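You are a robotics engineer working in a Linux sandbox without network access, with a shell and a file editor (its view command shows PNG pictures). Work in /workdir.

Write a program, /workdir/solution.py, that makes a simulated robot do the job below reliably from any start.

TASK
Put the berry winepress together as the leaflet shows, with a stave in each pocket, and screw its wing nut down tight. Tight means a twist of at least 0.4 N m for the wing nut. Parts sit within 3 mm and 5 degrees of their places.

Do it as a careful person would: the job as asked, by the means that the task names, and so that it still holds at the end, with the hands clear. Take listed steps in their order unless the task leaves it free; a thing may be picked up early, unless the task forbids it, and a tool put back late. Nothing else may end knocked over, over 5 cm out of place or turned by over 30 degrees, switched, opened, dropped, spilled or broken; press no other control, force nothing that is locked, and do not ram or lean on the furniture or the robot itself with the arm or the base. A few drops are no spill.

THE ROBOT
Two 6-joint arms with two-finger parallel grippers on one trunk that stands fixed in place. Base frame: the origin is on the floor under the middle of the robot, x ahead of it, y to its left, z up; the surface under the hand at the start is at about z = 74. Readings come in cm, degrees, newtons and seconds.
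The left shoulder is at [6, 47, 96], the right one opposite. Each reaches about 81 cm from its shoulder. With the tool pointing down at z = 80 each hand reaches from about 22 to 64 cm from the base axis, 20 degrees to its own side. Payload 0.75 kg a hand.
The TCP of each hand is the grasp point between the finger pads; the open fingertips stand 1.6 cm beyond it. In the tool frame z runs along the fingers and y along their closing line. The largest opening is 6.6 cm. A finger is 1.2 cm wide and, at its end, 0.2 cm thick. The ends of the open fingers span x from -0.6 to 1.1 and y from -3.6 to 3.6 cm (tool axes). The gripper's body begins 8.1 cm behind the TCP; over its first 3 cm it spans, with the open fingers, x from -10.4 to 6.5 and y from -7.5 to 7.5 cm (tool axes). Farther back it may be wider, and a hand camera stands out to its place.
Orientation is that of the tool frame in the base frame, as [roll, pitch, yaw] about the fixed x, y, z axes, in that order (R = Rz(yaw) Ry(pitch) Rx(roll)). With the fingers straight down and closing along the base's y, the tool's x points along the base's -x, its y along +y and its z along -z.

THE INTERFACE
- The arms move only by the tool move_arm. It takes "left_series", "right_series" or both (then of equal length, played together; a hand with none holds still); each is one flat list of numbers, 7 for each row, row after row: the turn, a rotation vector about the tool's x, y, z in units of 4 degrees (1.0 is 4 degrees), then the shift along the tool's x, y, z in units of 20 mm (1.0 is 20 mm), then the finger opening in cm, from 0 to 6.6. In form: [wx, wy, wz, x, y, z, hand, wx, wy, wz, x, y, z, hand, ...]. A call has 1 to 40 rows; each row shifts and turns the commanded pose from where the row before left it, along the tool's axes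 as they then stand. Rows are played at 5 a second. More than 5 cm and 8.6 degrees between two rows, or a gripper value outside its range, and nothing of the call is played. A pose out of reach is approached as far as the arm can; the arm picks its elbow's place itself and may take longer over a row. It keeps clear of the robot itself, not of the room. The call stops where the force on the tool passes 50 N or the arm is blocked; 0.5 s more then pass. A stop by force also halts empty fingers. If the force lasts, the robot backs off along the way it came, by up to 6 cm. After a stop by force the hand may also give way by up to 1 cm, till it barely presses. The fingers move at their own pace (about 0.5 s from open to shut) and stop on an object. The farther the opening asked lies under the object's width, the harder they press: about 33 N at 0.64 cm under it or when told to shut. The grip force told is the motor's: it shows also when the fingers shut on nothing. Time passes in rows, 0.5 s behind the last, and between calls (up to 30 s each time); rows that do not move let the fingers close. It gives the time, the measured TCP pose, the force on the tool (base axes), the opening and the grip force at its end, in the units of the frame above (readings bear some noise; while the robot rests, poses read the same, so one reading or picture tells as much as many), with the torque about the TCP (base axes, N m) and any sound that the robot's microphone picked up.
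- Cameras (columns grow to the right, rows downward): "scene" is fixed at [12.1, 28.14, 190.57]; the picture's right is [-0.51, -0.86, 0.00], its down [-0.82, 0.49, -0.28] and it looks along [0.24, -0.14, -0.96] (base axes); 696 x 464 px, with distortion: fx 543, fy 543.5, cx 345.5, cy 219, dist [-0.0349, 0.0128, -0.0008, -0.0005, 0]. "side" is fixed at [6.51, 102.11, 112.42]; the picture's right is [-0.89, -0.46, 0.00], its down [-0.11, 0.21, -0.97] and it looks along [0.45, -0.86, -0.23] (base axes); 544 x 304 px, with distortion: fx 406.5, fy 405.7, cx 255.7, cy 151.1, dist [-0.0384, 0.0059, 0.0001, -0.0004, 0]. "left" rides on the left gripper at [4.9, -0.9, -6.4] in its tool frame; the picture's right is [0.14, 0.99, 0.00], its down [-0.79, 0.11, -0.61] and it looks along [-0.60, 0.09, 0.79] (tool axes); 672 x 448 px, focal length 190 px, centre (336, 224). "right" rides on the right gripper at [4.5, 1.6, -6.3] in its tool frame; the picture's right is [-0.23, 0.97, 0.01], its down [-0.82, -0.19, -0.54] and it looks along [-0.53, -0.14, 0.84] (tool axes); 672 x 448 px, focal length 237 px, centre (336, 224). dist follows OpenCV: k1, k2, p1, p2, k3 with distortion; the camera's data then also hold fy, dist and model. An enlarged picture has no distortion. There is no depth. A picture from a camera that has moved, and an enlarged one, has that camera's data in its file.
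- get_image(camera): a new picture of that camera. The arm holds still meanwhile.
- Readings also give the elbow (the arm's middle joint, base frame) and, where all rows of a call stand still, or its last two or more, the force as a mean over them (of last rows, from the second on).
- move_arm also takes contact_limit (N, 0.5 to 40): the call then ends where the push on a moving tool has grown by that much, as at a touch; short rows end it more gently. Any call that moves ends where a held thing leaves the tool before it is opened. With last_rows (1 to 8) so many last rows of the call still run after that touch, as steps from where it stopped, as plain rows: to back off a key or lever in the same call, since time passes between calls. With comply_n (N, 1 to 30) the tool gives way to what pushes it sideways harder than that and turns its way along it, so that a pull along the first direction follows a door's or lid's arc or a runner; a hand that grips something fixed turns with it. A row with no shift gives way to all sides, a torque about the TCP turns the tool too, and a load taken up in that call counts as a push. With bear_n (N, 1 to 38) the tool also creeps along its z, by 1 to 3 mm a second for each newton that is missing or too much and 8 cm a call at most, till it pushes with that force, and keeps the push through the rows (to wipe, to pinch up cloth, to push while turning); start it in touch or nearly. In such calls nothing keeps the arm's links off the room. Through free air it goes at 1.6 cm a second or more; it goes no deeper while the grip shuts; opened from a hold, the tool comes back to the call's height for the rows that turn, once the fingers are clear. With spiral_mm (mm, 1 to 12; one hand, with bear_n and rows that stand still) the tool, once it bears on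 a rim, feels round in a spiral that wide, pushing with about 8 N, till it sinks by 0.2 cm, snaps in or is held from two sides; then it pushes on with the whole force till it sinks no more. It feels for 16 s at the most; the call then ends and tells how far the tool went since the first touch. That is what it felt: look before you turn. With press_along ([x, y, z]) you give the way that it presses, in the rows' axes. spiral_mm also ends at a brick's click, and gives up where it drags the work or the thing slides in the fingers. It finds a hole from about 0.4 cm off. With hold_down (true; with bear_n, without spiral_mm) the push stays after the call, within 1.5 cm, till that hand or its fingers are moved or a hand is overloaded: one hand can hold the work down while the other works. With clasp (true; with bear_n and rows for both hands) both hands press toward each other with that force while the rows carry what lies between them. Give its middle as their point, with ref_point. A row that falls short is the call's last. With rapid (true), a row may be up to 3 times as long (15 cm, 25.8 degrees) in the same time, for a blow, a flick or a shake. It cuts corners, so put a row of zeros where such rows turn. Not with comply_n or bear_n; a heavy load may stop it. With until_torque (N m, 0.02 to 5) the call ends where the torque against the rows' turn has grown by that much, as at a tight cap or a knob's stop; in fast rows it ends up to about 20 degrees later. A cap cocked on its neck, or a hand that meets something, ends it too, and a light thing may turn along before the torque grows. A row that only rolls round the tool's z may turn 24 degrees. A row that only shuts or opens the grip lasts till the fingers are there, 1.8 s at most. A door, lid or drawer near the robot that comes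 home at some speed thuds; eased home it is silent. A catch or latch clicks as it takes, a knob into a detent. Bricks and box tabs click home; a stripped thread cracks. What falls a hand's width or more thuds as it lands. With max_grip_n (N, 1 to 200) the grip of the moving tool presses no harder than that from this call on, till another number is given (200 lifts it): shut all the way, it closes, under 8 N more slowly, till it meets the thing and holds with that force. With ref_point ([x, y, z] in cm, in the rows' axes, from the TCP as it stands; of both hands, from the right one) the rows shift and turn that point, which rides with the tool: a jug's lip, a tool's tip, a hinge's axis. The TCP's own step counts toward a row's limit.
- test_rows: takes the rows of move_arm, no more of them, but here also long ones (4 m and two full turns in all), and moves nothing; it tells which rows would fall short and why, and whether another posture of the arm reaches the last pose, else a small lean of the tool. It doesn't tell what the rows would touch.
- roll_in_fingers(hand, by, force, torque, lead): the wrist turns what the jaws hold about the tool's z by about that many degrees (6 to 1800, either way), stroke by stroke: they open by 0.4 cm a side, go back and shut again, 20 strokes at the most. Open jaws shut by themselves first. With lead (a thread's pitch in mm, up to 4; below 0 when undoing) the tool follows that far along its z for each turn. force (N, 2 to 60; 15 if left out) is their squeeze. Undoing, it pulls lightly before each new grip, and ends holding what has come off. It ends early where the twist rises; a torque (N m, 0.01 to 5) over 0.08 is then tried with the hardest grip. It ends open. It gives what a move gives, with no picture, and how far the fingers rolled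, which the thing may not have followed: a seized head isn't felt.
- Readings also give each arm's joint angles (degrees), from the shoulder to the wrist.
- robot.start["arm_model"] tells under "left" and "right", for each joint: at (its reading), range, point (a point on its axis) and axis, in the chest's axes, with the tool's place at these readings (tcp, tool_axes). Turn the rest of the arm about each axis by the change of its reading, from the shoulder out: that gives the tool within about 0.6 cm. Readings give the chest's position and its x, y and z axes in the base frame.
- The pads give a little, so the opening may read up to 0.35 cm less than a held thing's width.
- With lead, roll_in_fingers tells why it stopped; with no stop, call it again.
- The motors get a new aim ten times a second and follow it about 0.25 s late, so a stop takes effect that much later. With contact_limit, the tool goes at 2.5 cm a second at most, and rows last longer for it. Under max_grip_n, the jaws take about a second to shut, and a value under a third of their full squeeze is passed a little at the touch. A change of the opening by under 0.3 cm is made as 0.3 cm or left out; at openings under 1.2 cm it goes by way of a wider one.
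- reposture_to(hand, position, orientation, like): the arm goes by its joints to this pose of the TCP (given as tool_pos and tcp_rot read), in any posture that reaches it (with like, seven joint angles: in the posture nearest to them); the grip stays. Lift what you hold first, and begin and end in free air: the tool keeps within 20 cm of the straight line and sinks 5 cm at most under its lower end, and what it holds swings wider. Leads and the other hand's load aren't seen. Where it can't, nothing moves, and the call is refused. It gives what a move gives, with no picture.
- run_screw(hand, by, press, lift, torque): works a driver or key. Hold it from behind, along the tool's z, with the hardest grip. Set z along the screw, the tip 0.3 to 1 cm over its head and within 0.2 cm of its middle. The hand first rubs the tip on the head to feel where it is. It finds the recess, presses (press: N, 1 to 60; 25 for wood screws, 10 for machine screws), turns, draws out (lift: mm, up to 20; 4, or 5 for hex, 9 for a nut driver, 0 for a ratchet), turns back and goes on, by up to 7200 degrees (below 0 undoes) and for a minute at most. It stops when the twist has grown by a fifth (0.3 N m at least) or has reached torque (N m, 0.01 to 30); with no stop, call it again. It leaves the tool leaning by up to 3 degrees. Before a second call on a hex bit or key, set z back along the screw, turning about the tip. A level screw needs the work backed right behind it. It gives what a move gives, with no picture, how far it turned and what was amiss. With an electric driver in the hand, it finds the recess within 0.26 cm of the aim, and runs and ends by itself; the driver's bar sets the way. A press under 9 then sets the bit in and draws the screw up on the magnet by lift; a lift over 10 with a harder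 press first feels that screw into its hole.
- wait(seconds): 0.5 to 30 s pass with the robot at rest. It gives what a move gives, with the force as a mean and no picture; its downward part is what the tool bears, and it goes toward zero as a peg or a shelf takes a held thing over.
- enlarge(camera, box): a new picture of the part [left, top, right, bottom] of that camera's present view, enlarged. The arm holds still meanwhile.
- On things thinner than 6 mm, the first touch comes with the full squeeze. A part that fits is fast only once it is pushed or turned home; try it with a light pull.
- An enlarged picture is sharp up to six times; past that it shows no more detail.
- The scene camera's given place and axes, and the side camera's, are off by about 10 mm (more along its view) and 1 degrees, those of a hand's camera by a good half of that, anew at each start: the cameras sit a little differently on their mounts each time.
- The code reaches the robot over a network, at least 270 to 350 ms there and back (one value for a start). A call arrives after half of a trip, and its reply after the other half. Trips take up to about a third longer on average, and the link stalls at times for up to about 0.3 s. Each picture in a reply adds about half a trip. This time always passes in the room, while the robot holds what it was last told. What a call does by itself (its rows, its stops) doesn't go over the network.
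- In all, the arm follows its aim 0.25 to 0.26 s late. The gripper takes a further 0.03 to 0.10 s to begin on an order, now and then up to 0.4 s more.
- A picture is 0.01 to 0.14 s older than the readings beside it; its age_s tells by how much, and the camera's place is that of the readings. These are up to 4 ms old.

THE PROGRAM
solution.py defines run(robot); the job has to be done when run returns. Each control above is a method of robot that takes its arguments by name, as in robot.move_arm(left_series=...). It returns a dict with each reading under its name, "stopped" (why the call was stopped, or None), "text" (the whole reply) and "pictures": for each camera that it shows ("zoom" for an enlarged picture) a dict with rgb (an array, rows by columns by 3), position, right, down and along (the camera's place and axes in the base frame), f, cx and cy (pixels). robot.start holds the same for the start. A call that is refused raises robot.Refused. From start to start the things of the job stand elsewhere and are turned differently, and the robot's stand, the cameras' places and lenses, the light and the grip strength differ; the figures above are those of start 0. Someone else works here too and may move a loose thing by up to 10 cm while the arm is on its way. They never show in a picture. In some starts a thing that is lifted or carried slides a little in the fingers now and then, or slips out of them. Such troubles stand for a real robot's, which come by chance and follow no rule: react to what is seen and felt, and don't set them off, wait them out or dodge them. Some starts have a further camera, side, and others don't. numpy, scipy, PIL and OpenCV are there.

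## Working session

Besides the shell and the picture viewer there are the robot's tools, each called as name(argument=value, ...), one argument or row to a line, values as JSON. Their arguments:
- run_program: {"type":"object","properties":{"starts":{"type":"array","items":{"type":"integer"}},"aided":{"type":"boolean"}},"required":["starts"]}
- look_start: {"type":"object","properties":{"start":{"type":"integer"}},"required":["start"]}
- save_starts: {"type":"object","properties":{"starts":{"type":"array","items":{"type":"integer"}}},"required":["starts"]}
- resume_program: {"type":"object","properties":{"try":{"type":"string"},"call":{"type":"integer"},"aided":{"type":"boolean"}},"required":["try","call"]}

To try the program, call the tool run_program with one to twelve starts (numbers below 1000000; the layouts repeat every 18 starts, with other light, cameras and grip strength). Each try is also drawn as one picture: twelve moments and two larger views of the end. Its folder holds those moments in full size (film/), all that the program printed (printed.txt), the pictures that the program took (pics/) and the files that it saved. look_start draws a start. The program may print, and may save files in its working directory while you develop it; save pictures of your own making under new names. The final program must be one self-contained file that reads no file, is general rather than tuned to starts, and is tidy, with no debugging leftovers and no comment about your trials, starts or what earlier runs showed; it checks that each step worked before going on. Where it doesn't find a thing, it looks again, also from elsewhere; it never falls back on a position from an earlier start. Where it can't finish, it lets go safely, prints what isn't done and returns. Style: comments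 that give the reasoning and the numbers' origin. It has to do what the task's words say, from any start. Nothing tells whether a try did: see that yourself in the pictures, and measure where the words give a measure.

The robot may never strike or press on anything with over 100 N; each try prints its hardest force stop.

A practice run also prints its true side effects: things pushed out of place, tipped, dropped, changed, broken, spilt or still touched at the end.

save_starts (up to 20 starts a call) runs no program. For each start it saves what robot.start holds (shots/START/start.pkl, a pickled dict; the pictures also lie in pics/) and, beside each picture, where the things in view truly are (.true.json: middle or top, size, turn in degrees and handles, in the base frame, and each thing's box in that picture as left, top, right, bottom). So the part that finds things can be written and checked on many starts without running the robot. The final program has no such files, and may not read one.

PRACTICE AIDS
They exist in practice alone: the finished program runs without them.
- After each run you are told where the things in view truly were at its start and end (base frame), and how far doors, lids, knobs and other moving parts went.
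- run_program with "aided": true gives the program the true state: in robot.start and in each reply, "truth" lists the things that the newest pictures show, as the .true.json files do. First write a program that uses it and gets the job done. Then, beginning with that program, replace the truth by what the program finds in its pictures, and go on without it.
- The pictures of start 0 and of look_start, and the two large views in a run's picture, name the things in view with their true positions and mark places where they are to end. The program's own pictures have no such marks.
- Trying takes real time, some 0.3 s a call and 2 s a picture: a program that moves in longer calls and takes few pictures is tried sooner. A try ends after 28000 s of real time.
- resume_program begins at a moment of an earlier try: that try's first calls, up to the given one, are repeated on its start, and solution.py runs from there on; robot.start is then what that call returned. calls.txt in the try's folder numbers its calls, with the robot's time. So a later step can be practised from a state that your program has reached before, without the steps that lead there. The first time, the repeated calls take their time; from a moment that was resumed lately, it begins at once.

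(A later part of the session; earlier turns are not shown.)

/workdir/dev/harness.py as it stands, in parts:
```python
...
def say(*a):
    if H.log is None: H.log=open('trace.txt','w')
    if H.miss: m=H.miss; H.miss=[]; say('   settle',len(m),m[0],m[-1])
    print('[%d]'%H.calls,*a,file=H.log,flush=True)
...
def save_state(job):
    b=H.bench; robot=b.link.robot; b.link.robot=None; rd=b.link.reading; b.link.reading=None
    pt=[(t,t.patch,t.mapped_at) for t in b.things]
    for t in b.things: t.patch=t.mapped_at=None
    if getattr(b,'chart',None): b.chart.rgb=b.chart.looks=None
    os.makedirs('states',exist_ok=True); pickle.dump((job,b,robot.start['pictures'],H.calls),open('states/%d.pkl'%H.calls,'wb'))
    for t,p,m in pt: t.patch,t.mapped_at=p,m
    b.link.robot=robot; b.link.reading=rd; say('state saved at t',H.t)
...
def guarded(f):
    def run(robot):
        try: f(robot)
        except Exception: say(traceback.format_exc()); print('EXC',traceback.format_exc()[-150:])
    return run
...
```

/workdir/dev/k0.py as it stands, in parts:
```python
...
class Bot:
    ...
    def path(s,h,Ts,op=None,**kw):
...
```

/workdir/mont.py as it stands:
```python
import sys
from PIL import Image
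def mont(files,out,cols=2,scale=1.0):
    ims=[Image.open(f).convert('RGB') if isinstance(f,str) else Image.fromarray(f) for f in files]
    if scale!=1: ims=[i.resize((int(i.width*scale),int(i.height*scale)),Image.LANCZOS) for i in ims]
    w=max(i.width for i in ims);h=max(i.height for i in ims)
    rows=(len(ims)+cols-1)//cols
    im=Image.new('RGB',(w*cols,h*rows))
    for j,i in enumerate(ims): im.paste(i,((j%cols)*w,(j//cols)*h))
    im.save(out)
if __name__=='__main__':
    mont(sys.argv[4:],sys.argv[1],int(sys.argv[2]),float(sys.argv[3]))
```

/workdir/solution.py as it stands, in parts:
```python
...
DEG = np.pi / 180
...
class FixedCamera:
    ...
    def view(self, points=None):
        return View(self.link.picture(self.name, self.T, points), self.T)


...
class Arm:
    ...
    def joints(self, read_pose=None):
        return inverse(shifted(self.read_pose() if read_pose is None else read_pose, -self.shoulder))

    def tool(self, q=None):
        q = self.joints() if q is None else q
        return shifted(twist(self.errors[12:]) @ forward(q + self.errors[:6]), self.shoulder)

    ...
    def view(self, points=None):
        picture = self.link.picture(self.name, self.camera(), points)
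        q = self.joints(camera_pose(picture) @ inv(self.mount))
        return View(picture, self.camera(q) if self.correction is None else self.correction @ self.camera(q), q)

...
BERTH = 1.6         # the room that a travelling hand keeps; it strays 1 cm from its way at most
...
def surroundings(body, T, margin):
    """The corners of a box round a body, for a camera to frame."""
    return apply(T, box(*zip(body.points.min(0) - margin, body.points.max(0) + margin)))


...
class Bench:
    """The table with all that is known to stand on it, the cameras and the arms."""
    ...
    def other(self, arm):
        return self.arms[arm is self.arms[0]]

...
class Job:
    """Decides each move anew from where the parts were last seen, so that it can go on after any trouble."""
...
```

run_program(
  starts=[156,157,158,159,160,161,162,163,164,165,166,167],
)

```text
start 156: the program ran to its end; ended at 1726 s after 813 calls; force stops 0; side effects: none; picture: runs/074_start156/film.png
truly, at the start (base frame, cm): stave middle [34.4, 25.7, 77.8], turned 92.0 degrees; stave middle [34.6, 21.9, 77.8], turned 91.0 degrees; stave middle [34.7, 18.0, 77.8], turned -84.0 degrees; stave middle [34.9, 14.2, 77.8], turned -88.0 degrees; stave middle [35.0, 10.4, 77.8], turned 92.0 degrees; stave middle [30.3, -10.6, 77.8], turned 86.0 degrees; stave middle [30.0, -14.4, 77.8], turned 86.0 degrees; stave middle [29.7, -18.3, 77.8], turned -98.0 degrees; stave middle [29.4, -22.1, 77.8], turned 86.0 degrees; stave middle [29.1, -25.9, 77.8], turned 86.0 degrees; drain disc middle [39.1, 38.4, 74.0], turned -12.0 degrees; pressing plate middle [55.9, 18.0, 74.9], turned -141.0 degrees; spacer block middle [38.1, -48.7, 74.4], turned -147.0 degrees; thrust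 collar middle [37.0, -35.2, 73.7], turned -102.0 degrees; hoop middle [53.9, -17.2, 74.9], turned 132.0 degrees; wing nut middle [69.5, -26.0, 74.8], turned 112.0 degrees
truly, at the end (base frame, cm): stave middle [45.2, -2.3, 80.2], turned -78.0 degrees; stave middle [53.1, 2.2, 80.2], turned -42.0 degrees; stave middle [46.6, -4.8, 80.3], turned 137.0 degrees; stave middle [50.3, 3.3, 80.3], turned -6.0 degrees; stave middle [54.2, -3.3, 80.2], turned 66.0 degrees; stave middle [54.6, -0.3, 80.2], turned 102.0 degrees; stave middle [45.5, 0.6, 80.2], turned -114.0 degrees; stave middle [52.3, -5.5, 80.2], turned 30.0 degrees; stave middle [49.4, -6.0, 80.3], turned 174.0 degrees; stave middle [47.5, 2.9, 80.2], turned -150.0 degrees; drain disc middle [49.8, -1.3, 79.4], turned -168.0 degrees; pressing plate middle [49.8, -1.3, 82.0], turned 178.0 degrees; spacer block middle [49.9, -1.3, 84.9], turned 161.0 degrees; thrust collar middle [49.9, -1.3, 86.8], turned 177.0 degrees; hoop middle [49.9, -1.4, 84.6], turned 84.0 degrees; wing nut middle [49.9, -1.3, 89.0], turned 130.0 degrees
The press is together and its nut is tight.

start 157: the program ran to its end; ended at 1781 s after 857 calls; force stops 0; side effects: none; picture: runs/074_start157/film.png
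truly, at the start (base frame, cm): stave middle [33.8, 41.6, 78.4], turned 95.0 degrees; stave middle [34.1, 37.3, 78.4], turned 95.0 degrees; stave middle [34.4, 33.1, 78.4], turned 95.0 degrees; stave middle [34.8, 28.9, 78.4], turned 95.0 degrees; stave middle [35.1, 24.6, 78.4], turned 95.0 degrees; stave middle [41.7, -6.1, 78.4], turned 89.0 degrees; stave middle [41.7, -10.3, 78.4], turned 89.0 degrees; stave middle [41.6, -14.6, 78.4], turned 90.0 degrees; stave middle [41.5, -18.8, 78.4], turned 89.0 degrees; stave middle [41.4, -23.1, 78.4], turned 89.0 degrees; drain disc middle [48.6, 58.0, 74.2], turned 16.0 degrees; pressing plate middle [36.7, 14.4, 75.2], turned 145.0 degrees; spacer block middle [67.4, -39.7, 74.7], turned 110.0 degrees; thrust collar middle [61.8, -7.9, 73.9], turned -102.0 degrees; hoop middle [57.0, 30.3, 75.2], turned -25.0 degrees; wing nut middle [51.9, -6.6, 75.1], turned -69.0 degrees
truly, at the end (base frame, cm): stave middle [53.5, 5.5, 81.1], turned -27.0 degrees; stave middle [55.2, 15.5, 81.1], turned 9.0 degrees; stave middle [58.4, 14.9, 81.1], turned -28.0 degrees; stave middle [51.2, 7.9, 81.1], turned -64.0 degrees; stave middle [52.2, 14.0, 81.1], turned 44.0 degrees; stave middle [61.2, 9.3, 81.1], turned 80.0 degrees; stave middle [60.7, 12.5, 81.1], turned 116.0 degrees; stave middle [50.7, 11.1, 81.1], turned 80.0 degrees; stave middle [59.6, 6.4, 81.1], turned 43.0 degrees; stave middle [56.7, 5.0, 81.1], turned 9.0 degrees; drain disc middle [55.9, 10.2, 80.2], turned -96.0 degrees; pressing plate middle [55.9, 10.2, 83.0], turned -87.0 degrees; spacer block middle [55.9, 10.3, 86.3], turned -151.0 degrees; thrust collar middle [55.9, 10.2, 88.3], turned -124.0 degrees; hoop middle [55.9, 10.1, 85.9], turned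 -82.0 degrees; wing nut middle [55.9, 10.2, 90.8], turned -53.0 degrees
The press is together and its nut is tight.

start 158: the program ran to its end; ended at 1819 s after 830 calls; force stops 0; side effects: none; picture: runs/074_start158/film.png
truly, at the start (base frame, cm): stave middle [39.5, 22.9, 78.8], turned 90.0 degrees; stave middle [39.5, 18.8, 78.8], turned 90.0 degrees; stave middle [39.6, 14.7, 78.8], turned 90.0 degrees; stave middle [39.6, 10.5, 78.8], turned 90.0 degrees; stave middle [39.6, 6.4, 78.8], turned 90.0 degrees; stave middle [30.7, -24.0, 78.8], turned 75.0 degrees; stave middle [29.6, -27.9, 78.8], turned 75.0 degrees; stave middle [28.6, -31.9, 78.8], turned 75.0 degrees; stave middle [27.6, -35.9, 78.8], turned 75.0 degrees; stave middle [26.5, -39.9, 78.8], turned 75.0 degrees; drain disc middle [63.0, 30.0, 74.8], turned -164.0 degrees; pressing plate middle [54.0, 9.9, 75.7], turned -143.0 degrees; spacer block middle [55.5, -19.1, 75.2], turned -10.0 degrees; thrust collar middle [65.9, -20.6, 74.5], turned -98.0 degrees; hoop middle [58.3, -37.4, 75.7], turned -117.0 degrees; wing nut middle [34.3, -2.0, 75.6], turned 26.0 degrees
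truly, at the end (base frame, cm): stave middle [53.6, -1.3, 81.5], turned 169.0 degrees; stave middle [56.5, -2.9, 81.5], turned 133.0 degrees; stave middle [48.8, -9.9, 81.5], turned 133.0 degrees; stave middle [57.1, -8.8, 81.5], turned 61.0 degrees; stave middle [50.5, -1.6, 81.5], turned 25.0 degrees; stave middle [57.8, -5.7, 81.5], turned -83.0 degrees; stave middle [48.1, -3.9, 81.5], turned -119.0 degrees; stave middle [54.8, -11.0, 81.5], turned -156.0 degrees; stave middle [47.5, -7.0, 81.5], turned -83.0 degrees; stave middle [51.6, -11.4, 81.5], turned 169.0 degrees; drain disc middle [52.6, -6.3, 80.6], turned -145.0 degrees; pressing plate middle [52.7, -6.3, 83.3], turned -79.0 degrees; spacer block middle [52.7, -6.4, 86.5], turned -82.0 degrees; thrust collar middle [52.7, -6.4, 88.5], turned -50.0 degrees; hoop middle [52.5, -6.3, 86.1], turned -101.0 degrees; wing nut middle [52.6, -6.4, 90.9], turned -48.0 degrees
The press is together and its nut is tight.

start 159: the program ran to its end; ended at 1695 s after 838 calls; force stops 0; side effects: none; picture: runs/074_start159/film.png
truly, at the start (base frame, cm): stave middle [34.5, 16.0, 78.5], turned -92.0 degrees; stave middle [34.3, 11.8, 78.5], turned -90.0 degrees; stave middle [34.2, 7.6, 78.5], turned 88.0 degrees; stave middle [34.0, 3.4, 78.5], turned 88.0 degrees; stave middle [33.8, -0.8, 78.5], turned 88.0 degrees; stave middle [31.9, -27.6, 78.5], turned -98.0 degrees; stave middle [31.3, -31.8, 78.5], turned 82.0 degrees; stave middle [30.7, -36.0, 78.5], turned 82.0 degrees; stave middle [30.2, -40.1, 78.5], turned 82.0 degrees; stave middle [29.6, -44.3, 78.5], turned 82.0 degrees; drain disc middle [47.7, 17.6, 74.4], turned 43.0 degrees; pressing plate middle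 [42.2, -25.9, 75.4], turned 179.0 degrees; spacer block middle [56.0, -20.3, 74.8], turned -4.0 degrees; thrust collar middle [54.2, -46.0, 74.1], turned -56.0 degrees; hoop middle [27.1, -12.7, 75.4], turned -24.0 degrees; wing nut middle [65.3, -45.4, 75.3], turned 20.0 degrees
truly, at the end (base frame, cm): stave middle [51.0, -6.5, 81.3], turned -38.0 degrees; stave middle [52.5, -12.5, 81.3], turned -110.0 degrees; stave middle [42.7, -12.1, 81.3], turned 106.0 degrees; stave middle [44.5, -14.8, 81.3], turned -38.0 degrees; stave middle [42.8, -8.9, 81.3], turned 70.0 degrees; stave middle [50.7, -15.0, 81.3], turned 35.0 degrees; stave middle [44.8, -6.3, 81.3], turned -146.0 degrees; stave middle [47.6, -16.0, 81.3], turned 178.0 degrees; stave middle [47.9, -5.4, 81.3], turned 178.0 degrees; stave middle [52.8, -9.2, 81.3], turned -75.0 degrees; drain disc middle [47.8, -10.8, 80.3], turned 86.0 degrees; pressing plate middle [47.7, -10.6, 83.1], turned 57.0 degrees; spacer block middle [47.7, -10.6, 86.4], turned -81.0 degrees; thrust collar middle [47.7, -10.7, 88.4], turned 47.0 degrees; hoop middle [47.6, -10.7, 86.0], turned -91.0 degrees; wing nut middle [47.7, -10.7, 90.8], turned 30.0 degrees
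A step did not work: the wing nut was no longer in its place.
The press is together and its nut is tight.

start 160: the program ran to its end; ended at 1703 s after 803 calls; force stops 0; side effects: none; picture: runs/074_start160/film.png
truly, at the start (base frame, cm): stave middle [48.4, 26.5, 78.9], turned 100.0 degrees; stave middle [49.0, 22.9, 78.9], turned 97.0 degrees; stave middle [49.7, 19.2, 78.9], turned 100.0 degrees; stave middle [50.4, 15.6, 78.9], turned 100.0 degrees; stave middle [51.0, 11.9, 78.9], turned 100.0 degrees; stave middle [36.1, -10.6, 78.9], turned 80.0 degrees; stave middle [35.5, -14.2, 78.9], turned 80.0 degrees; stave middle [34.8, -17.9, 78.9], turned 80.0 degrees; stave middle [34.1, -21.6, 78.9], turned 80.0 degrees; stave middle [33.5, -25.2, 78.9], turned -103.0 degrees; drain disc middle [50.2, 42.2, 75.3], turned 151.0 degrees; pressing plate middle [64.2, 37.4, 76.1], turned 44.0 degrees; spacer block middle [37.0, 8.0, 75.6], turned -93.0 degrees; thrust collar middle [23.7, -20.3, 75.0], turned -168.0 degrees; hoop middle [46.1, -28.2, 76.1], turned 33.0 degrees; wing nut middle [38.8, -42.2, 76.0], turned -21.0 degrees
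truly, at the end (base frame, cm): stave middle [56.9, 1.6, 81.3], turned 131.0 degrees; stave middle [54.4, 3.1, 81.3], turned 167.0 degrees; stave middle [49.9, -4.5, 81.3], turned 131.0 degrees; stave middle [51.6, 2.9, 81.3], turned 23.0 degrees; stave middle [48.8, -1.8, 81.3], turned 95.0 degrees; stave middle [58.0, -1.0, 81.3], turned 95.0 degrees; stave middle [52.4, -5.9, 81.3], turned -13.0 degrees; stave middle [57.4, -3.8, 81.3], turned -121.0 degrees; stave middle [55.2, -5.7, 81.3], turned -157.0 degrees; stave middle [49.5, 1.0, 81.3], turned 59.0 degrees; drain disc middle [53.4, -1.3, 80.5], turned -177.0 degrees; pressing plate middle [53.5, -1.4, 83.0], turned 76.0 degrees; spacer block middle [53.4, -1.5, 85.9], turned -31.0 degrees; thrust collar middle [53.4, -1.4, 87.6], turned 59.0 degrees; hoop middle [53.4, -1.5, 85.5], turned 77.0 degrees; wing nut middle [53.4, -1.4, 89.8], turned 126.0 degrees
The press is together and its nut is tight.

start 161: the program ran to its end; ended at 1813 s after 871 calls; force stops 0; side effects: none; picture: runs/074_start161/film.png
truly, at the start (base frame, cm): stave middle [48.6, 34.8, 78.6], turned 74.0 degrees; stave middle [47.5, 31.0, 78.6], turned 74.0 degrees; stave middle [46.4, 27.2, 78.6], turned 74.0 degrees; stave middle [45.4, 23.4, 78.6], turned 74.0 degrees; stave middle [44.3, 19.6, 78.6], turned -104.0 degrees; stave middle [47.6, -17.7, 78.6], turned 47.0 degrees; stave middle [44.7, -20.4, 78.6], turned 43.0 degrees; stave middle [41.9, -23.1, 78.6], turned -135.0 degrees; stave middle [39.0, -25.8, 78.6], turned 43.0 degrees; stave middle [36.2, -28.5, 78.6], turned 43.0 degrees; drain disc middle [58.3, 50.0, 74.8], turned -104.0 degrees; pressing plate middle [65.8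, -31.9, 75.6], turned 177.0 degrees; spacer block middle [32.3, -7.7, 75.2], turned 98.0 degrees; thrust collar middle [42.2, -44.2, 74.5], turned 63.0 degrees; hoop middle [58.9, 28.3, 75.6], turned 98.0 degrees; wing nut middle [67.5, -13.5, 75.5], turned 69.0 degrees
truly, at the end (base frame, cm): stave middle [58.3, 6.4, 81.1], turned 170.0 degrees; stave middle [55.3, 6.0, 81.1], turned -154.0 degrees; stave middle [62.3, 2.2, 81.1], turned 98.0 degrees; stave middle [53.0, 3.9, 81.1], turned 62.0 degrees; stave middle [61.7, -0.7, 81.1], turned -118.0 degrees; stave middle [52.5, 0.9, 81.1], turned 98.0 degrees; stave middle [56.5, -3.2, 81.1], turned 170.0 degrees; stave middle [60.9, 5.0, 81.1], turned -46.0 degrees; stave middle [53.9, -1.7, 81.2], turned -46.0 degrees; stave middle [59.5, -2.8, 81.1], turned -155.0 degrees; drain disc middle [57.4, 1.6, 80.3], turned 155.0 degrees; pressing plate middle [57.3, 1.6, 82.9], turned -88.0 degrees; spacer block middle [57.4, 1.7, 85.9], turned 177.0 degrees; thrust collar middle [57.5, 1.6, 87.8], turned -8.0 degrees; hoop middle [57.6, 1.6, 85.6], turned 79.0 degrees; wing nut middle [57.4, 1.6, 90.1], turned -170.0 degrees
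A step did not work: the spacer block was no longer in its place.
The press is together and its nut is tight.

start 162: the program ran to its end; ended at 1762 s after 839 calls; force stops 0; side effects: none; picture: runs/074_start162/film.png
truly, at the start (base frame, cm): stave middle [46.3, 46.4, 78.7], turned 70.0 degrees; stave middle [44.9, 42.7, 78.7], turned 70.0 degrees; stave middle [43.6, 39.0, 78.7], turned 70.0 degrees; stave middle [42.2, 35.3, 78.7], turned 70.0 degrees; stave middle [40.9, 31.6, 78.7], turned 70.0 degrees; stave middle [34.2, -1.2, 78.7], turned 95.0 degrees; stave middle [34.6, -5.2, 78.7], turned 95.0 degrees; stave middle [35.0, -9.1, 78.7], turned 95.0 degrees; stave middle [35.3, -13.0, 78.7], turned -85.0 degrees; stave middle [35.7, -17.0, 78.7], turned 95.0 degrees; drain disc middle [57.1, 51.7, 74.9], turned -55.0 degrees; pressing plate middle [50.0, -14.0, 75.8], turned 139.0 degrees; spacer block middle [43.1, -32.9, 75.3], turned -158.0 degrees; thrust collar middle [58.9, -18.6, 74.6], turned -49.0 degrees; hoop middle [35.9, 15.3, 75.8], turned -161.0 degrees; wing nut middle [56.7, -29.6, 75.7], turned 54.0 degrees
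truly, at the end (base frame, cm): stave middle [50.3, 7.5, 81.3], turned 111.0 degrees; stave middle [54.7, 14.1, 81.3], turned -178.0 degrees; stave middle [50.2, 10.5, 81.3], turned 75.0 degrees; stave middle [55.1, 4.3, 81.3], turned 2.0 degrees; stave middle [59.6, 10.9, 81.3], turned -69.0 degrees; stave middle [59.7, 7.9, 81.3], turned 74.0 degrees; stave middle [57.7, 13.3, 81.3], turned 146.0 degrees; stave middle [52.2, 5.1, 81.3], turned 147.0 degrees; stave middle [51.8, 13.1, 81.3], turned 38.0 degrees; stave middle [58.0, 5.3, 81.3], turned 38.0 degrees; drain disc middle [54.9, 9.3, 80.4], turned -56.0 degrees; pressing plate middle [55.0, 9.2, 83.1], turned -131.0 degrees; spacer block middle [54.8, 9.2, 86.1], turned -20.0 degrees; thrust collar middle [54.9, 9.2, 88.0], turned 28.0 degrees; hoop middle [54.8, 9.1, 85.8], turned -88.0 degrees; wing nut middle [54.9, 9.2, 90.3], turned 33.0 degrees
The press is together and its nut is tight.

start 163: the program ran to its end; ended at 1705 s after 819 calls; force stops 0; side effects: none; picture: runs/074_start163/film.png
truly, at the start (base frame, cm): stave middle [37.8, 27.4, 78.8], turned 85.0 degrees; stave middle [37.5, 23.6, 78.8], turned 85.0 degrees; stave middle [37.1, 19.8, 78.8], turned -97.0 degrees; stave middle [36.8, 15.9, 78.8], turned 85.0 degrees; stave middle [36.5, 12.1, 78.8], turned 85.0 degrees; stave middle [44.5, -25.7, 78.8], turned 62.0 degrees; stave middle [42.7, -29.1, 78.8], turned 62.0 degrees; stave middle [40.9, -32.5, 78.8], turned 62.0 degrees; stave middle [39.2, -35.9, 78.8], turned 62.0 degrees; stave middle [37.4, -39.3, 78.8], turned -115.0 degrees; drain disc middle [54.4, 26.0, 75.1], turned 180.0 degrees; pressing plate middle [36.9, 3.4, 75.9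], turned 47.0 degrees; spacer block middle [34.7, -52.1, 75.5], turned -76.0 degrees; thrust collar middle [54.0, -24.8, 74.8], turned -112.0 degrees; hoop middle [58.4, 7.2, 75.9], turned 90.0 degrees; wing nut middle [61.8, -48.5, 75.8], turned -71.0 degrees
truly, at the end (base frame, cm): stave middle [48.2, -10.1, 81.3], turned 100.0 degrees; stave middle [56.3, -5.8, 81.3], turned 136.0 degrees; stave middle [53.6, -4.5, 81.3], turned -8.0 degrees; stave middle [52.3, -14.0, 81.3], turned -8.0 degrees; stave middle [57.3, -11.3, 81.3], turned 64.0 degrees; stave middle [49.7, -12.7, 81.3], turned -45.0 degrees; stave middle [48.6, -7.2, 81.3], turned -116.0 degrees; stave middle [55.3, -13.5, 81.3], turned -152.0 degrees; stave middle [57.7, -8.4, 81.3], turned -80.0 degrees; stave middle [50.8, -5.1, 81.3], turned 28.0 degrees; drain disc middle [53.0, -9.3, 80.5], turned -143.0 degrees; pressing plate middle [53.0, -9.3, 83.0], turned 9.0 degrees; spacer block middle [53.0, -9.2, 86.0], turned 110.0 degrees; thrust collar middle [52.9, -9.2, 87.8], turned -164.0 degrees; hoop middle [53.0, -9.2, 85.7], turned 81.0 degrees; wing nut middle [52.9, -9.3, 90.0], turned 86.0 degrees
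A step did not work: the spacer block was no longer in its place.
The press is together and its nut is tight.

start 164: the program ran to its end; ended at 1924 s after 898 calls; force stops 5, the hardest at 50 N; side effects: none; picture: runs/074_start164/film.png
truly, at the start (base frame, cm): stave middle [45.8, 37.9, 78.2], turned -100.0 degrees; stave middle [45.1, 34.0, 78.2], turned 81.0 degrees; stave middle [44.5, 30.1, 78.2], turned 81.0 degrees; stave middle [43.9, 26.1, 78.2], turned 81.0 degrees; stave middle [43.3, 22.2, 78.2], turned 81.0 degrees; stave middle [42.7, -22.7, 78.2], turned 68.0 degrees; stave middle [41.2, -26.4, 78.2], turned 68.0 degrees; stave middle [39.7, -30.1, 78.2], turned 68.0 degrees; stave middle [38.2, -33.8, 78.2], turned -115.0 degrees; stave middle [36.7, -37.5, 78.2], turned 68.0 degrees; drain disc middle [64.4, 45.5, 74.3], turned 25.0 degrees; pressing plate middle [52.8, -23.8, 75.2], turned 138.0 degrees; spacer block middle [28.4, -32.5, 74.7], turned -117.0 degrees; thrust collar middle [59.4, -35.5, 74.0], turned -16.0 degrees; hoop middle [58.2, 15.0, 75.2], turned -157.0 degrees; wing nut middle [35.8, -6.6, 75.1], turned 80.0 degrees
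truly, at the end (base frame, cm): stave middle [57.2, -0.4, 80.8], turned 133.0 degrees; stave middle [48.7, -4.2, 80.8], turned -83.0 degrees; stave middle [54.7, 1.2, 80.8], turned -11.0 degrees; stave middle [50.0, -7.0, 80.8], turned -47.0 degrees; stave middle [58.6, -3.1, 80.8], turned 97.0 degrees; stave middle [55.8, -8.2, 80.8], turned -155.0 degrees; stave middle [49.3, -1.2, 80.8], turned -119.0 degrees; stave middle [52.7, -8.6, 80.8], turned 169.0 degrees; stave middle [58.0, -6.1, 80.8], turned 61.0 degrees; stave middle [51.6, 0.8, 80.8], turned -155.0 degrees; drain disc middle [53.6, -3.6, 79.9], turned 28.0 degrees; pressing plate middle [53.6, -3.8, 82.6], turned -113.0 degrees; spacer block middle [53.6, -3.7, 85.7], turned 19.0 degrees; thrust collar middle [53.8, -3.7, 87.6], turned 78.0 degrees; hoop middle [53.6, -3.8, 85.3], turned -101.0 degrees; wing nut middle [53.6, -3.7, 89.9], turned -21.0 degrees
A step did not work: stopped in row 6 (left hand): the force on the tool passed its limit at 50 N (the readings are from after the stop).
A step did not work: stopped in row 5 (left hand): the force on the tool passed its limit at 50 N (the readings are from after the stop).
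A step did not work: stopped in row 5 (left hand): the force on the tool passed its limit at 50 N (the readings are from after the stop).
A step did not work: stopped in row 13 (right hand): the held thing left the tool.
The press is together and its nut is tight.

start 165: the program ran to its end; ended at 1865 s after 891 calls; force stops 0; side effects: none; picture: runs/074_start165/film.png
truly, at the start (base frame, cm): stave middle [28.9, 38.9, 79.4], turned 111.0 degrees; stave middle [30.3, 35.3, 79.4], turned 111.0 degrees; stave middle [31.8, 31.6, 79.4], turned 111.0 degrees; stave middle [33.2, 28.0, 79.4], turned 111.0 degrees; stave middle [34.6, 24.3, 79.4], turned 108.0 degrees; stave middle [36.5, -10.6, 79.4], turned 98.0 degrees; stave middle [37.3, -14.4, 79.4], turned 101.0 degrees; stave middle [38.1, -18.2, 79.4], turned 101.0 degrees; stave middle [38.9, -22.1, 79.4], turned 101.0 degrees; stave middle [39.6, -25.9, 79.4], turned 101.0 degrees; drain disc middle [46.7, 35.7, 75.5], turned -67.0 degrees; pressing plate middle [33.4, 9.7, 76.4], turned 73.0 degrees; spacer block middle [43.9, -39.8, 75.9], turned 158.0 degrees; thrust collar middle [44.0, -4.2, 75.2], turned 56.0 degrees; hoop middle [66.4, -38.5, 76.4], turned -127.0 degrees; wing nut middle [50.8, -5.6, 76.3], turned 68.0 degrees
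truly, at the end (base frame, cm): stave middle [48.2, 8.5, 81.9], turned -102.0 degrees; stave middle [50.5, 3.3, 81.9], turned -30.0 degrees; stave middle [48.5, 5.6, 81.9], turned -66.0 degrees; stave middle [55.4, 11.8, 81.9], turned -31.0 degrees; stave middle [57.7, 6.6, 81.9], turned -103.0 degrees; stave middle [52.4, 12.4, 81.9], turned -174.0 degrees; stave middle [57.5, 9.6, 81.9], turned 114.0 degrees; stave middle [49.7, 11.2, 81.9], turned -138.0 degrees; stave middle [53.4, 2.7, 81.9], turned 7.0 degrees; stave middle [56.2, 3.9, 81.9], turned 42.0 degrees; drain disc middle [52.9, 7.6, 81.0], turned 128.0 degrees; pressing plate middle [52.9, 7.6, 83.7], turned 139.0 degrees; spacer block middle [53.0, 7.6, 86.7], turned -60.0 degrees; thrust collar middle [53.0, 7.5, 88.5], turned 62.0 degrees; hoop middle [52.9, 7.6, 86.3], turned -85.0 degrees; wing nut middle [53.0, 7.6, 90.8], turned 11.0 degrees
A step did not work: the drain disc was no longer in its place.
The press is together and its nut is tight.

start 166: the program ran to its end; ended at 1896 s after 910 calls; force stops 0; side effects: none; picture: runs/074_start166/film.png
truly, at the start (base frame, cm): stave middle [30.1, 42.7, 78.1], turned 103.0 degrees; stave middle [31.0, 38.9, 78.1], turned 103.0 degrees; stave middle [31.9, 35.0, 78.1], turned 103.0 degrees; stave middle [32.9, 31.1, 78.1], turned 103.0 degrees; stave middle [33.8, 27.3, 78.1], turned 103.0 degrees; stave middle [36.9, -13.7, 78.1], turned 91.0 degrees; stave middle [36.9, -17.6, 78.1], turned 90.0 degrees; stave middle [36.9, -21.6, 78.1], turned 90.0 degrees; stave middle [36.9, -25.6, 78.1], turned 90.0 degrees; stave middle [36.9, -29.5, 78.1], turned 90.0 degrees; drain disc middle [31.9, 9.2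, 74.3], turned -63.0 degrees; pressing plate middle [64.3, -16.2, 75.2], turned -30.0 degrees; spacer block middle [65.5, -40.2, 74.7], turned 15.0 degrees; thrust collar middle [46.1, -19.0, 74.0], turned 34.0 degrees; hoop middle [50.4, 32.4, 75.2], turned -151.0 degrees; wing nut middle [60.8, -30.1, 75.1], turned 105.0 degrees
truly, at the end (base frame, cm): stave middle [49.6, 10.8, 80.7], turned 12.0 degrees; stave middle [48.6, 1.4, 80.7], turned -24.0 degrees; stave middle [55.0, 8.3, 80.7], turned -60.0 degrees; stave middle [52.7, 10.4, 80.7], turned -23.0 degrees; stave middle [46.4, 3.4, 80.7], turned -60.0 degrees; stave middle [55.5, 5.4, 80.8], turned 83.0 degrees; stave middle [51.7, 1.0, 80.7], turned -168.0 degrees; stave middle [45.7, 6.4, 80.7], turned -96.0 degrees; stave middle [47.0, 9.2, 80.7], turned -132.0 degrees; stave middle [54.4, 2.6, 80.7], turned -132.0 degrees; drain disc middle [50.6, 5.9, 79.8], turned 5.0 degrees; pressing plate middle [50.7, 5.9, 82.5], turned -64.0 degrees; spacer block middle [50.8, 5.9, 85.6], turned 11.0 degrees; thrust collar middle [50.7, 6.0, 87.5], turned -29.0 degrees; hoop middle [50.6, 5.9, 85.2], turned -78.0 degrees; wing nut middle [50.6, 5.9, 89.8], turned 151.0 degrees
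The press is together and its nut is tight.

start 167: the program ran to its end; ended at 1908 s after 876 calls; force stops 0; side effects: none; picture: runs/074_start167/film.png
truly, at the start (base frame, cm): stave middle [42.0, 32.0, 79.4], turned 58.0 degrees; stave middle [39.9, 28.5, 79.4], turned 58.0 degrees; stave middle [37.7, 25.0, 79.4], turned 58.0 degrees; stave middle [35.5, 21.5, 79.4], turned 58.0 degrees; stave middle [33.4, 18.0, 79.4], turned 59.0 degrees; stave middle [44.6, -13.3, 79.4], turned 71.0 degrees; stave middle [43.1, -17.1, 79.4], turned 70.0 degrees; stave middle [41.7, -21.0, 79.4], turned 73.0 degrees; stave middle [40.3, -24.8, 79.4], turned 70.0 degrees; stave middle [38.8, -28.7, 79.4], turned -110.0 degrees; drain disc middle [43.6, 46.8, 75.4], turned -24.0 degrees; pressing plate middle [54.0, -42.3, 76.3], turned 171.0 degrees; spacer block middle [43.0, -44.0, 75.8], turned -61.0 degrees; thrust collar middle [62.3, -40.8, 75.1], turned 28.0 degrees; hoop middle [31.5, 0.8, 76.3], turned -76.0 degrees; wing nut middle [65.6, -10.6, 76.2], turned -43.0 degrees
truly, at the end (base frame, cm): stave middle [45.0, -3.7, 82.1], turned 139.0 degrees; stave middle [53.3, 1.2, 82.1], turned 103.0 degrees; stave middle [43.4, -1.0, 82.1], turned -77.0 degrees; stave middle [51.8, 4.0, 82.1], turned -41.0 degrees; stave middle [48.8, 5.2, 82.1], turned -5.0 degrees; stave middle [45.8, 4.6, 82.1], turned 31.0 degrees; stave middle [47.9, -5.0, 82.1], turned -5.0 degrees; stave middle [51.1, -4.3, 82.1], turned 30.0 degrees; stave middle [43.7, 2.1, 82.1], turned -113.0 degrees; stave middle [53.1, -1.9, 82.1], turned 67.0 degrees; drain disc middle [48.5, 0.1, 81.1], turned 32.0 degrees; pressing plate middle [48.4, 0.1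, 83.9], turned -57.0 degrees; spacer block middle [48.3, 0.2, 87.1], turned 85.0 degrees; thrust collar middle [48.3, 0.1, 89.0], turned 114.0 degrees; hoop middle [48.3, 0.1, 86.7], turned -95.0 degrees; wing nut middle [48.4, 0.1, 91.4], turned -145.0 degrees
The press is together and its nut is tight.
```

```bash
cd /workdir && cp solution.py dev/final_074.py; cat runs/074_start164/printed.txt; grep -v -E "^[0-9]+ [0-9.]+ s (move_arm|enlarge)$" runs/074_start164/calls.txt | head -30; ls runs/074_start164/pics | wc -l; ls runs/074_start164/pics | head -8; ls runs/074_start164/film
```

```text
A step did not work: stopped in row 6 (left hand): the force on the tool passed its limit at 50 N (the readings are from after the stop).
A step did not work: stopped in row 5 (left hand): the force on the tool passed its limit at 50 N (the readings are from after the stop).
A step did not work: stopped in row 5 (left hand): the force on the tool passed its limit at 50 N (the readings are from after the stop).
A step did not work: stopped in row 13 (right hand): the held thing left the tool.
The press is together and its nut is tight.
1 1.0 s reposture_to
4 13.6 s reposture_to
449 1049.5 s reposture_to
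451 1052.7 s reposture_to
455 1060.0 s reposture_to
457 1063.2 s reposture_to
659 1456.6 s reposture_to
568
000_left.json
000_left.png
000_right.json
000_right.png
000_scene.json
000_scene.png
000_side.json
000_side.png
00_0s.png
01_56s.png
02_111s.png
03_185s.png
04_307s.png
05_427s.png
06_665s.png
07_923s.png
08_1144s.png
09_1342s.png
10_1653s.png
11_1924s.png
```

View /workdir/runs/074_start164/film.png

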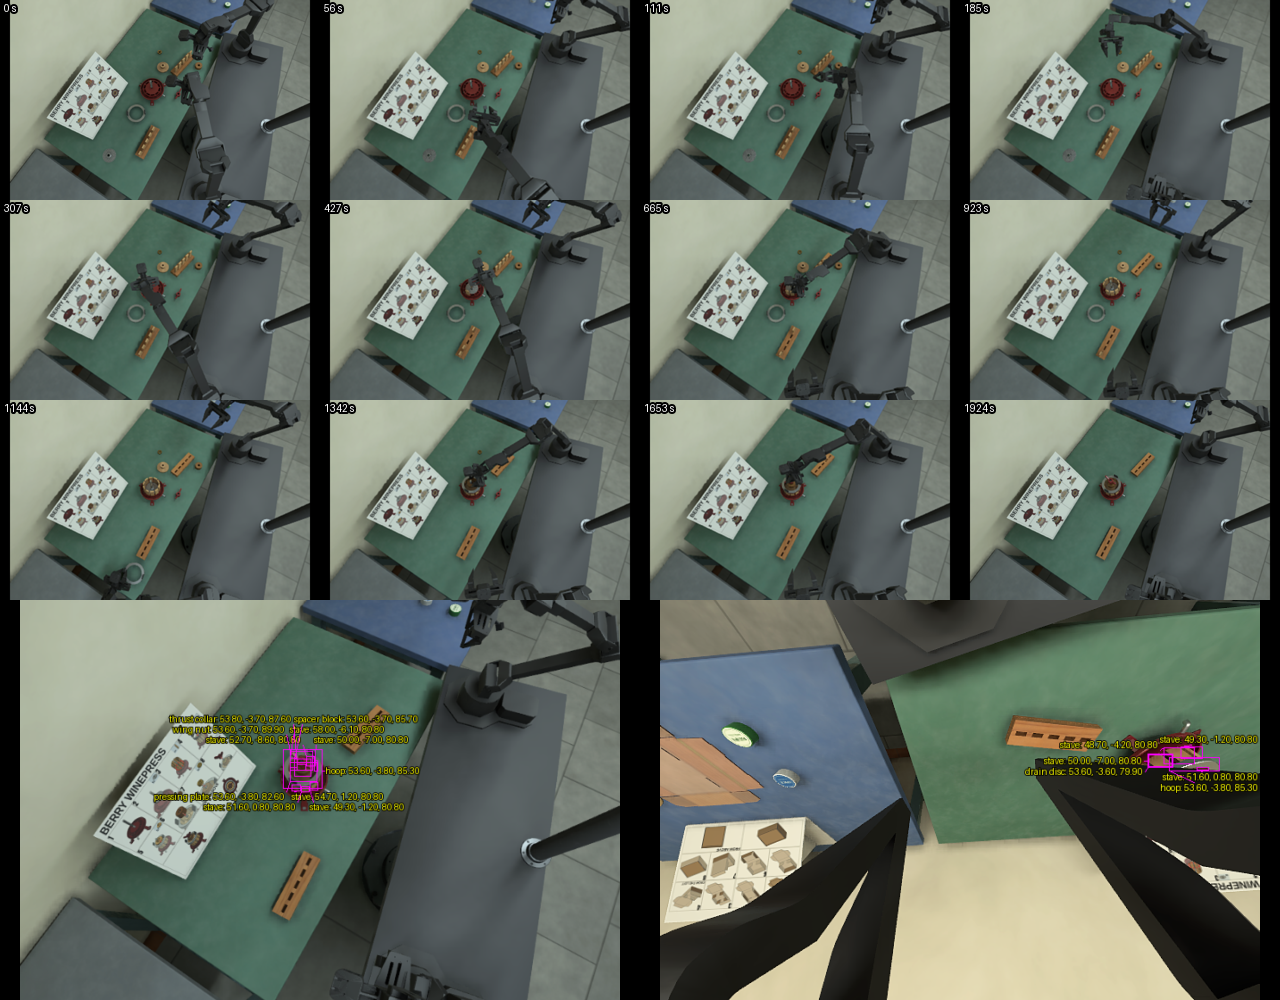

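```bash
cd /workdir && sed -n '432,475p' runs/074_start164/calls.txt | tr '\n' ';'; echo; n=$(head -448 runs/074_start164/calls.txt | grep -c enlarge); echo $n; ls runs/074_start164/pics/*zoom.png | sed -n "$((n-5)),$((n+6))p" | tr '\n' ' '; python mont.py /tmp/m.png 3 0.7 $(ls runs/074_start164/pics/*zoom.png | sed -n "$((n-3)),$((n+5))p"); for f in $(ls runs/074_start164/pics/*zoom.json | sed -n "$((n-3)),$((n+5))p"); do python -c "
import json,sys; d=json.load(open('$f')); print({k:d[k] for k in d if k in('position','along','camera')})"; done
```

```text
432 1015.7 s enlarge;433 1016.2 s enlarge;434 1025.6 s move_arm;435 1027.7 s move_arm;436 1028.0 s enlarge;437 1030.3 s move_arm;438 1032.0 s move_arm;439 1033.3 s move_arm;440 1035.3 s move_arm;441 1036.6 s move_arm;442 1037.9 s move_arm;443 1039.1 s move_arm;444 1040.8 s move_arm;445 1043.3 s move_arm;446 1044.5 s move_arm;447 1046.6 s move_arm;448 1048.2 s move_arm;449 1049.5 s reposture_to;450 1051.6 s move_arm;451 1052.7 s reposture_to;452 1054.6 s move_arm;453 1057.0 s move_arm;454 1058.8 s move_arm;455 1060.0 s reposture_to;456 1062.1 s move_arm;457 1063.2 s reposture_to;458 1068.6 s move_arm;459 1071.7 s move_arm;460 1073.5 s move_arm;461 1074.8 s move_arm;462 1076.3 s move_arm;463 1077.7 s move_arm;464 1086.7 s move_arm;465 1089.3 s move_arm;466 1095.4 s move_arm;467 1095.7 s enlarge;468 1096.9 s enlarge;469 1100.0 s enlarge;470 1107.5 s move_arm;471 1109.0 s move_arm;472 1109.3 s enlarge;473 1115.9 s move_arm;474 1117.4 s move_arm;475 1117.7 s enlarge;
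173
runs/074_start164/pics/478_zoom.png runs/074_start164/pics/479_zoom.png runs/074_start164/pics/480_zoom.png runs/074_start164/pics/481_zoom.png runs/074_start164/pics/482_zoom.png runs/074_start164/pics/486_zoom.png runs/074_start164/pics/518_zoom.png runs/074_start164/pics/519_zoom.png runs/074_start164/pics/520_zoom.png runs/074_start164/pics/523_zoom.png runs/074_start164/pics/526_zoom.png runs/074_start164/pics/527_zoom.png {'position': [25.46, 48.82, 103.95], 'along': [0.5688, -0.7898, 0.2297]}
{'position': [25.96, -48.33, 105.93], 'along': [0.6984, 0.7064, 0.1157]}
{'position': [25.46, 48.82, 103.95], 'along': [0.5688, -0.7898, 0.2297]}
{'position': [57.66, 27.28, 85.05], 'along': [0.4997, -0.806, -0.3172]}
{'position': [30.46, 40.6, 187.75], 'along': [0.1086, -0.3299, -0.9377]}
{'position': [30.46, 40.6, 187.75], 'along': [0.1086, -0.3299, -0.9377]}
{'position': [30.46, 40.6, 187.75], 'along': [0.1086, -0.3299, -0.9377]}
{'position': [25.45, 48.81, 103.92], 'along': [0.5695, -0.7896, 0.2282]}
{'position': [26.22, -48.51, 105.63], 'along': [0.676, 0.7151, 0.1781]}
```

View /tmp/m.png

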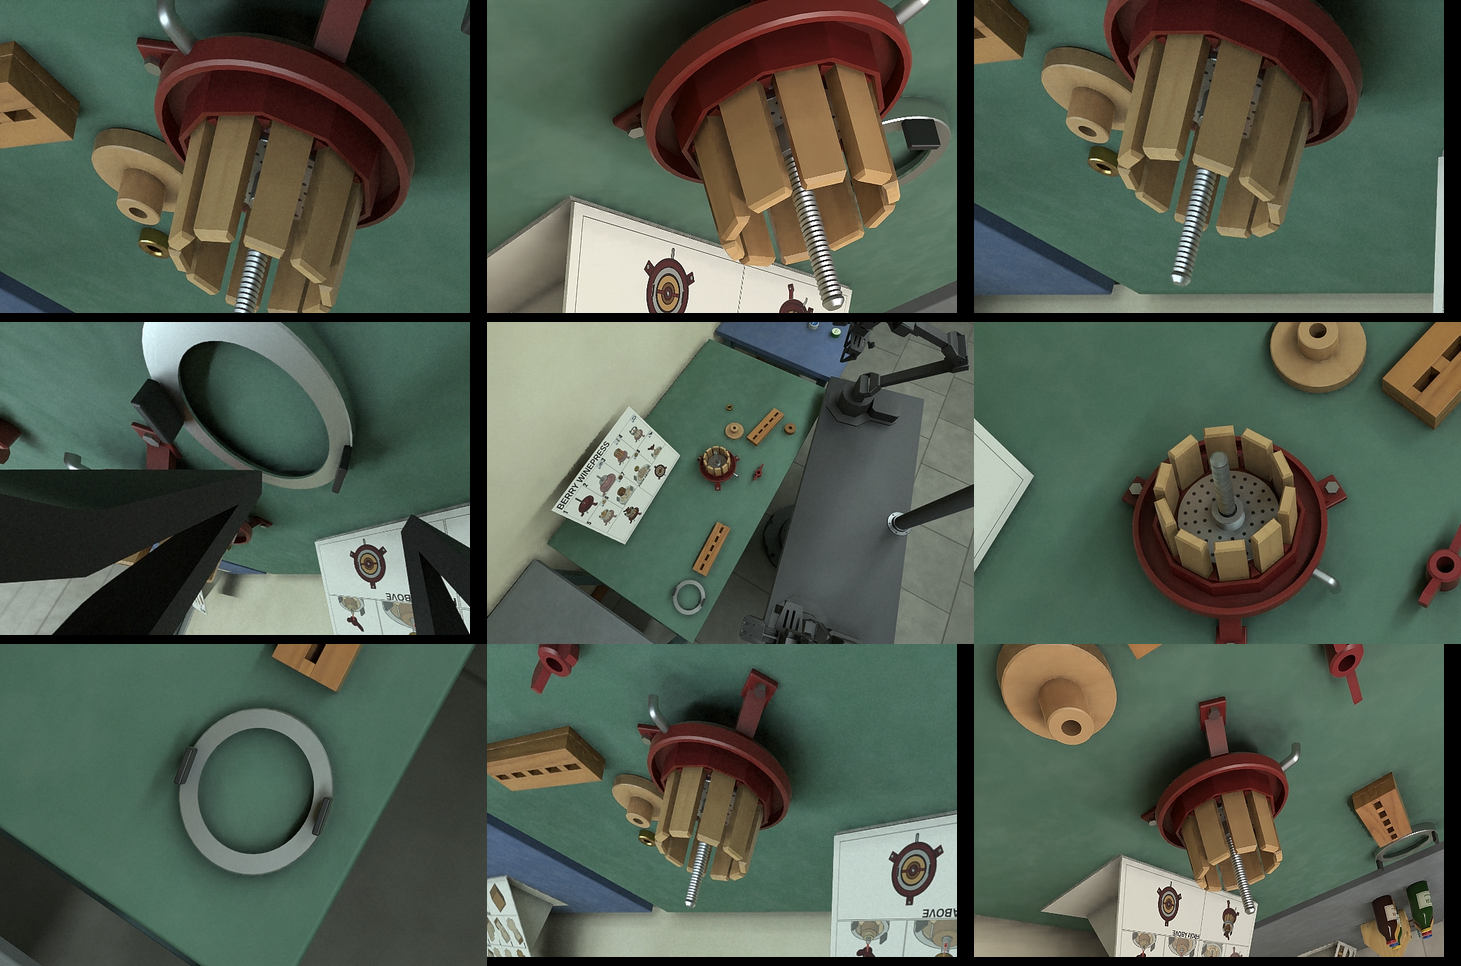

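```bash
cd /workdir && cat > dev/tohoop.py <<'EOF'
import sys; sys.path.insert(0,'/workdir/dev')
from harness import *
sl=Job.steps_left
Job.steps_left=lambda self:[n for n in sl(self) if n in ('drain disc','stave','hoop')]
tr=Bench.travel
def travel(self,arm,q,margin=BERTH):
    if arm.load is not None and arm.load.name=='hoop':
        say('TRAVEL',arm.name,arm.goal/DEG,q/DEG); save_state(q)
    try: tr(self,arm,q,margin)
    except Trouble:
        say('STOP at',arm.joints()/DEG,arm.tool()[:3,3]); self.scene.view(surroundings(self.base.body,self.base.T,15)); self.other(arm).view(surroundings(self.base.body,self.base.T,8)); raise
Bench.travel=travel
dv.print=lambda *a: None
run=guarded(dv.run)
EOF
cp dev/tohoop.py solution.py; grep -h -A12 "PLAN hoop" runs/072_start110/trace.txt runs/058_start128/trace.txt runs/056_start110/trace.txt | grep -E "PLAN|crowd|over place"
```

```text
[502] PLAN hoop 0 3.5 left (0, 41, 0, 0.5, 0) 
[512] PLAN hoop 0 12.2 left (180, 33, 0, 0.5, 0) [36.7   6.9  73.55]
[525]   travel left crowding 0.1 (3, 38)
[529]   over place: lift 4.0 fall 0.00
[574] PLAN hoop 0 1.9 right (180, 33, 0, 0.5, 0) 
[584]   travel right crowding 0.1 (3, 20)
[587]   over place: lift 8.0 fall 0.00
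[452] PLAN hoop 0 3.5 left (0, 41, 0, 0.5, 0) 
[463]   travel left crowding 0.0 (9, 88)
[466]   over place: lift 8.0 fall 0.00
[456] PLAN hoop 0 3.5 left (0, 41, 0, 0.5, 0) 
[466]   travel left crowding 0.0 (9, 88)
[470]   over place: lift 7.9 fall 0.00
```

run_program(
  starts=[164],
  aided=true,
)

```text
start 164: the program ran to its end; ended at 1236 s after 560 calls; force stops 6, the hardest at 50 N; side effects: none; picture: runs/075_start164/film.png
truly, at the start (base frame, cm): stave middle [45.8, 37.9, 78.2], turned -100.0 degrees; stave middle [45.1, 34.0, 78.2], turned 81.0 degrees; stave middle [44.5, 30.1, 78.2], turned 81.0 degrees; stave middle [43.9, 26.1, 78.2], turned 81.0 degrees; stave middle [43.3, 22.2, 78.2], turned 81.0 degrees; stave middle [42.7, -22.7, 78.2], turned 68.0 degrees; stave middle [41.2, -26.4, 78.2], turned 68.0 degrees; stave middle [39.7, -30.1, 78.2], turned 68.0 degrees; stave middle [38.2, -33.8, 78.2], turned -115.0 degrees; stave middle [36.7, -37.5, 78.2], turned 68.0 degrees; drain disc middle [64.4, 45.5, 74.3], turned 25.0 degrees; pressing plate middle [52.8, -23.8, 75.2], turned 138.0 degrees; spacer block middle [28.4, -32.5, 74.7], turned -117.0 degrees; thrust collar middle [59.4, -35.5, 74.0], turned -16.0 degrees; hoop middle [58.2, 15.0, 75.2], turned -157.0 degrees; wing nut middle [35.8, -6.6, 75.1], turned 80.0 degrees
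truly, at the end (base frame, cm): stave middle [57.2, -0.4, 80.8], turned 133.0 degrees; stave middle [48.7, -4.3, 80.8], turned -83.0 degrees; stave middle [54.7, 1.2, 80.8], turned -11.0 degrees; stave middle [50.0, -7.1, 80.8], turned -47.0 degrees; stave middle [58.6, -3.1, 80.8], turned 97.0 degrees; stave middle [55.7, -8.2, 80.8], turned -155.0 degrees; stave middle [49.3, -1.2, 80.8], turned -119.0 degrees; stave middle [52.7, -8.6, 80.8], turned 169.0 degrees; stave middle [58.0, -6.1, 80.8], turned 61.0 degrees; stave middle [51.5, 0.8, 80.8], turned -154.0 degrees; drain disc middle [53.6, -3.6, 79.9], turned 29.0 degrees; pressing plate middle [52.8, -23.8, 75.2], turned 138.0 degrees; spacer block middle [28.4, -32.5, 74.7], turned -117.0 degrees; thrust collar middle [59.4, -35.5, 74.0], turned -16.0 degrees; hoop middle [53.6, -3.8, 85.3], turned -102.0 degrees; wing nut middle [35.8, -6.6, 75.1], turned 80.0 degrees
```

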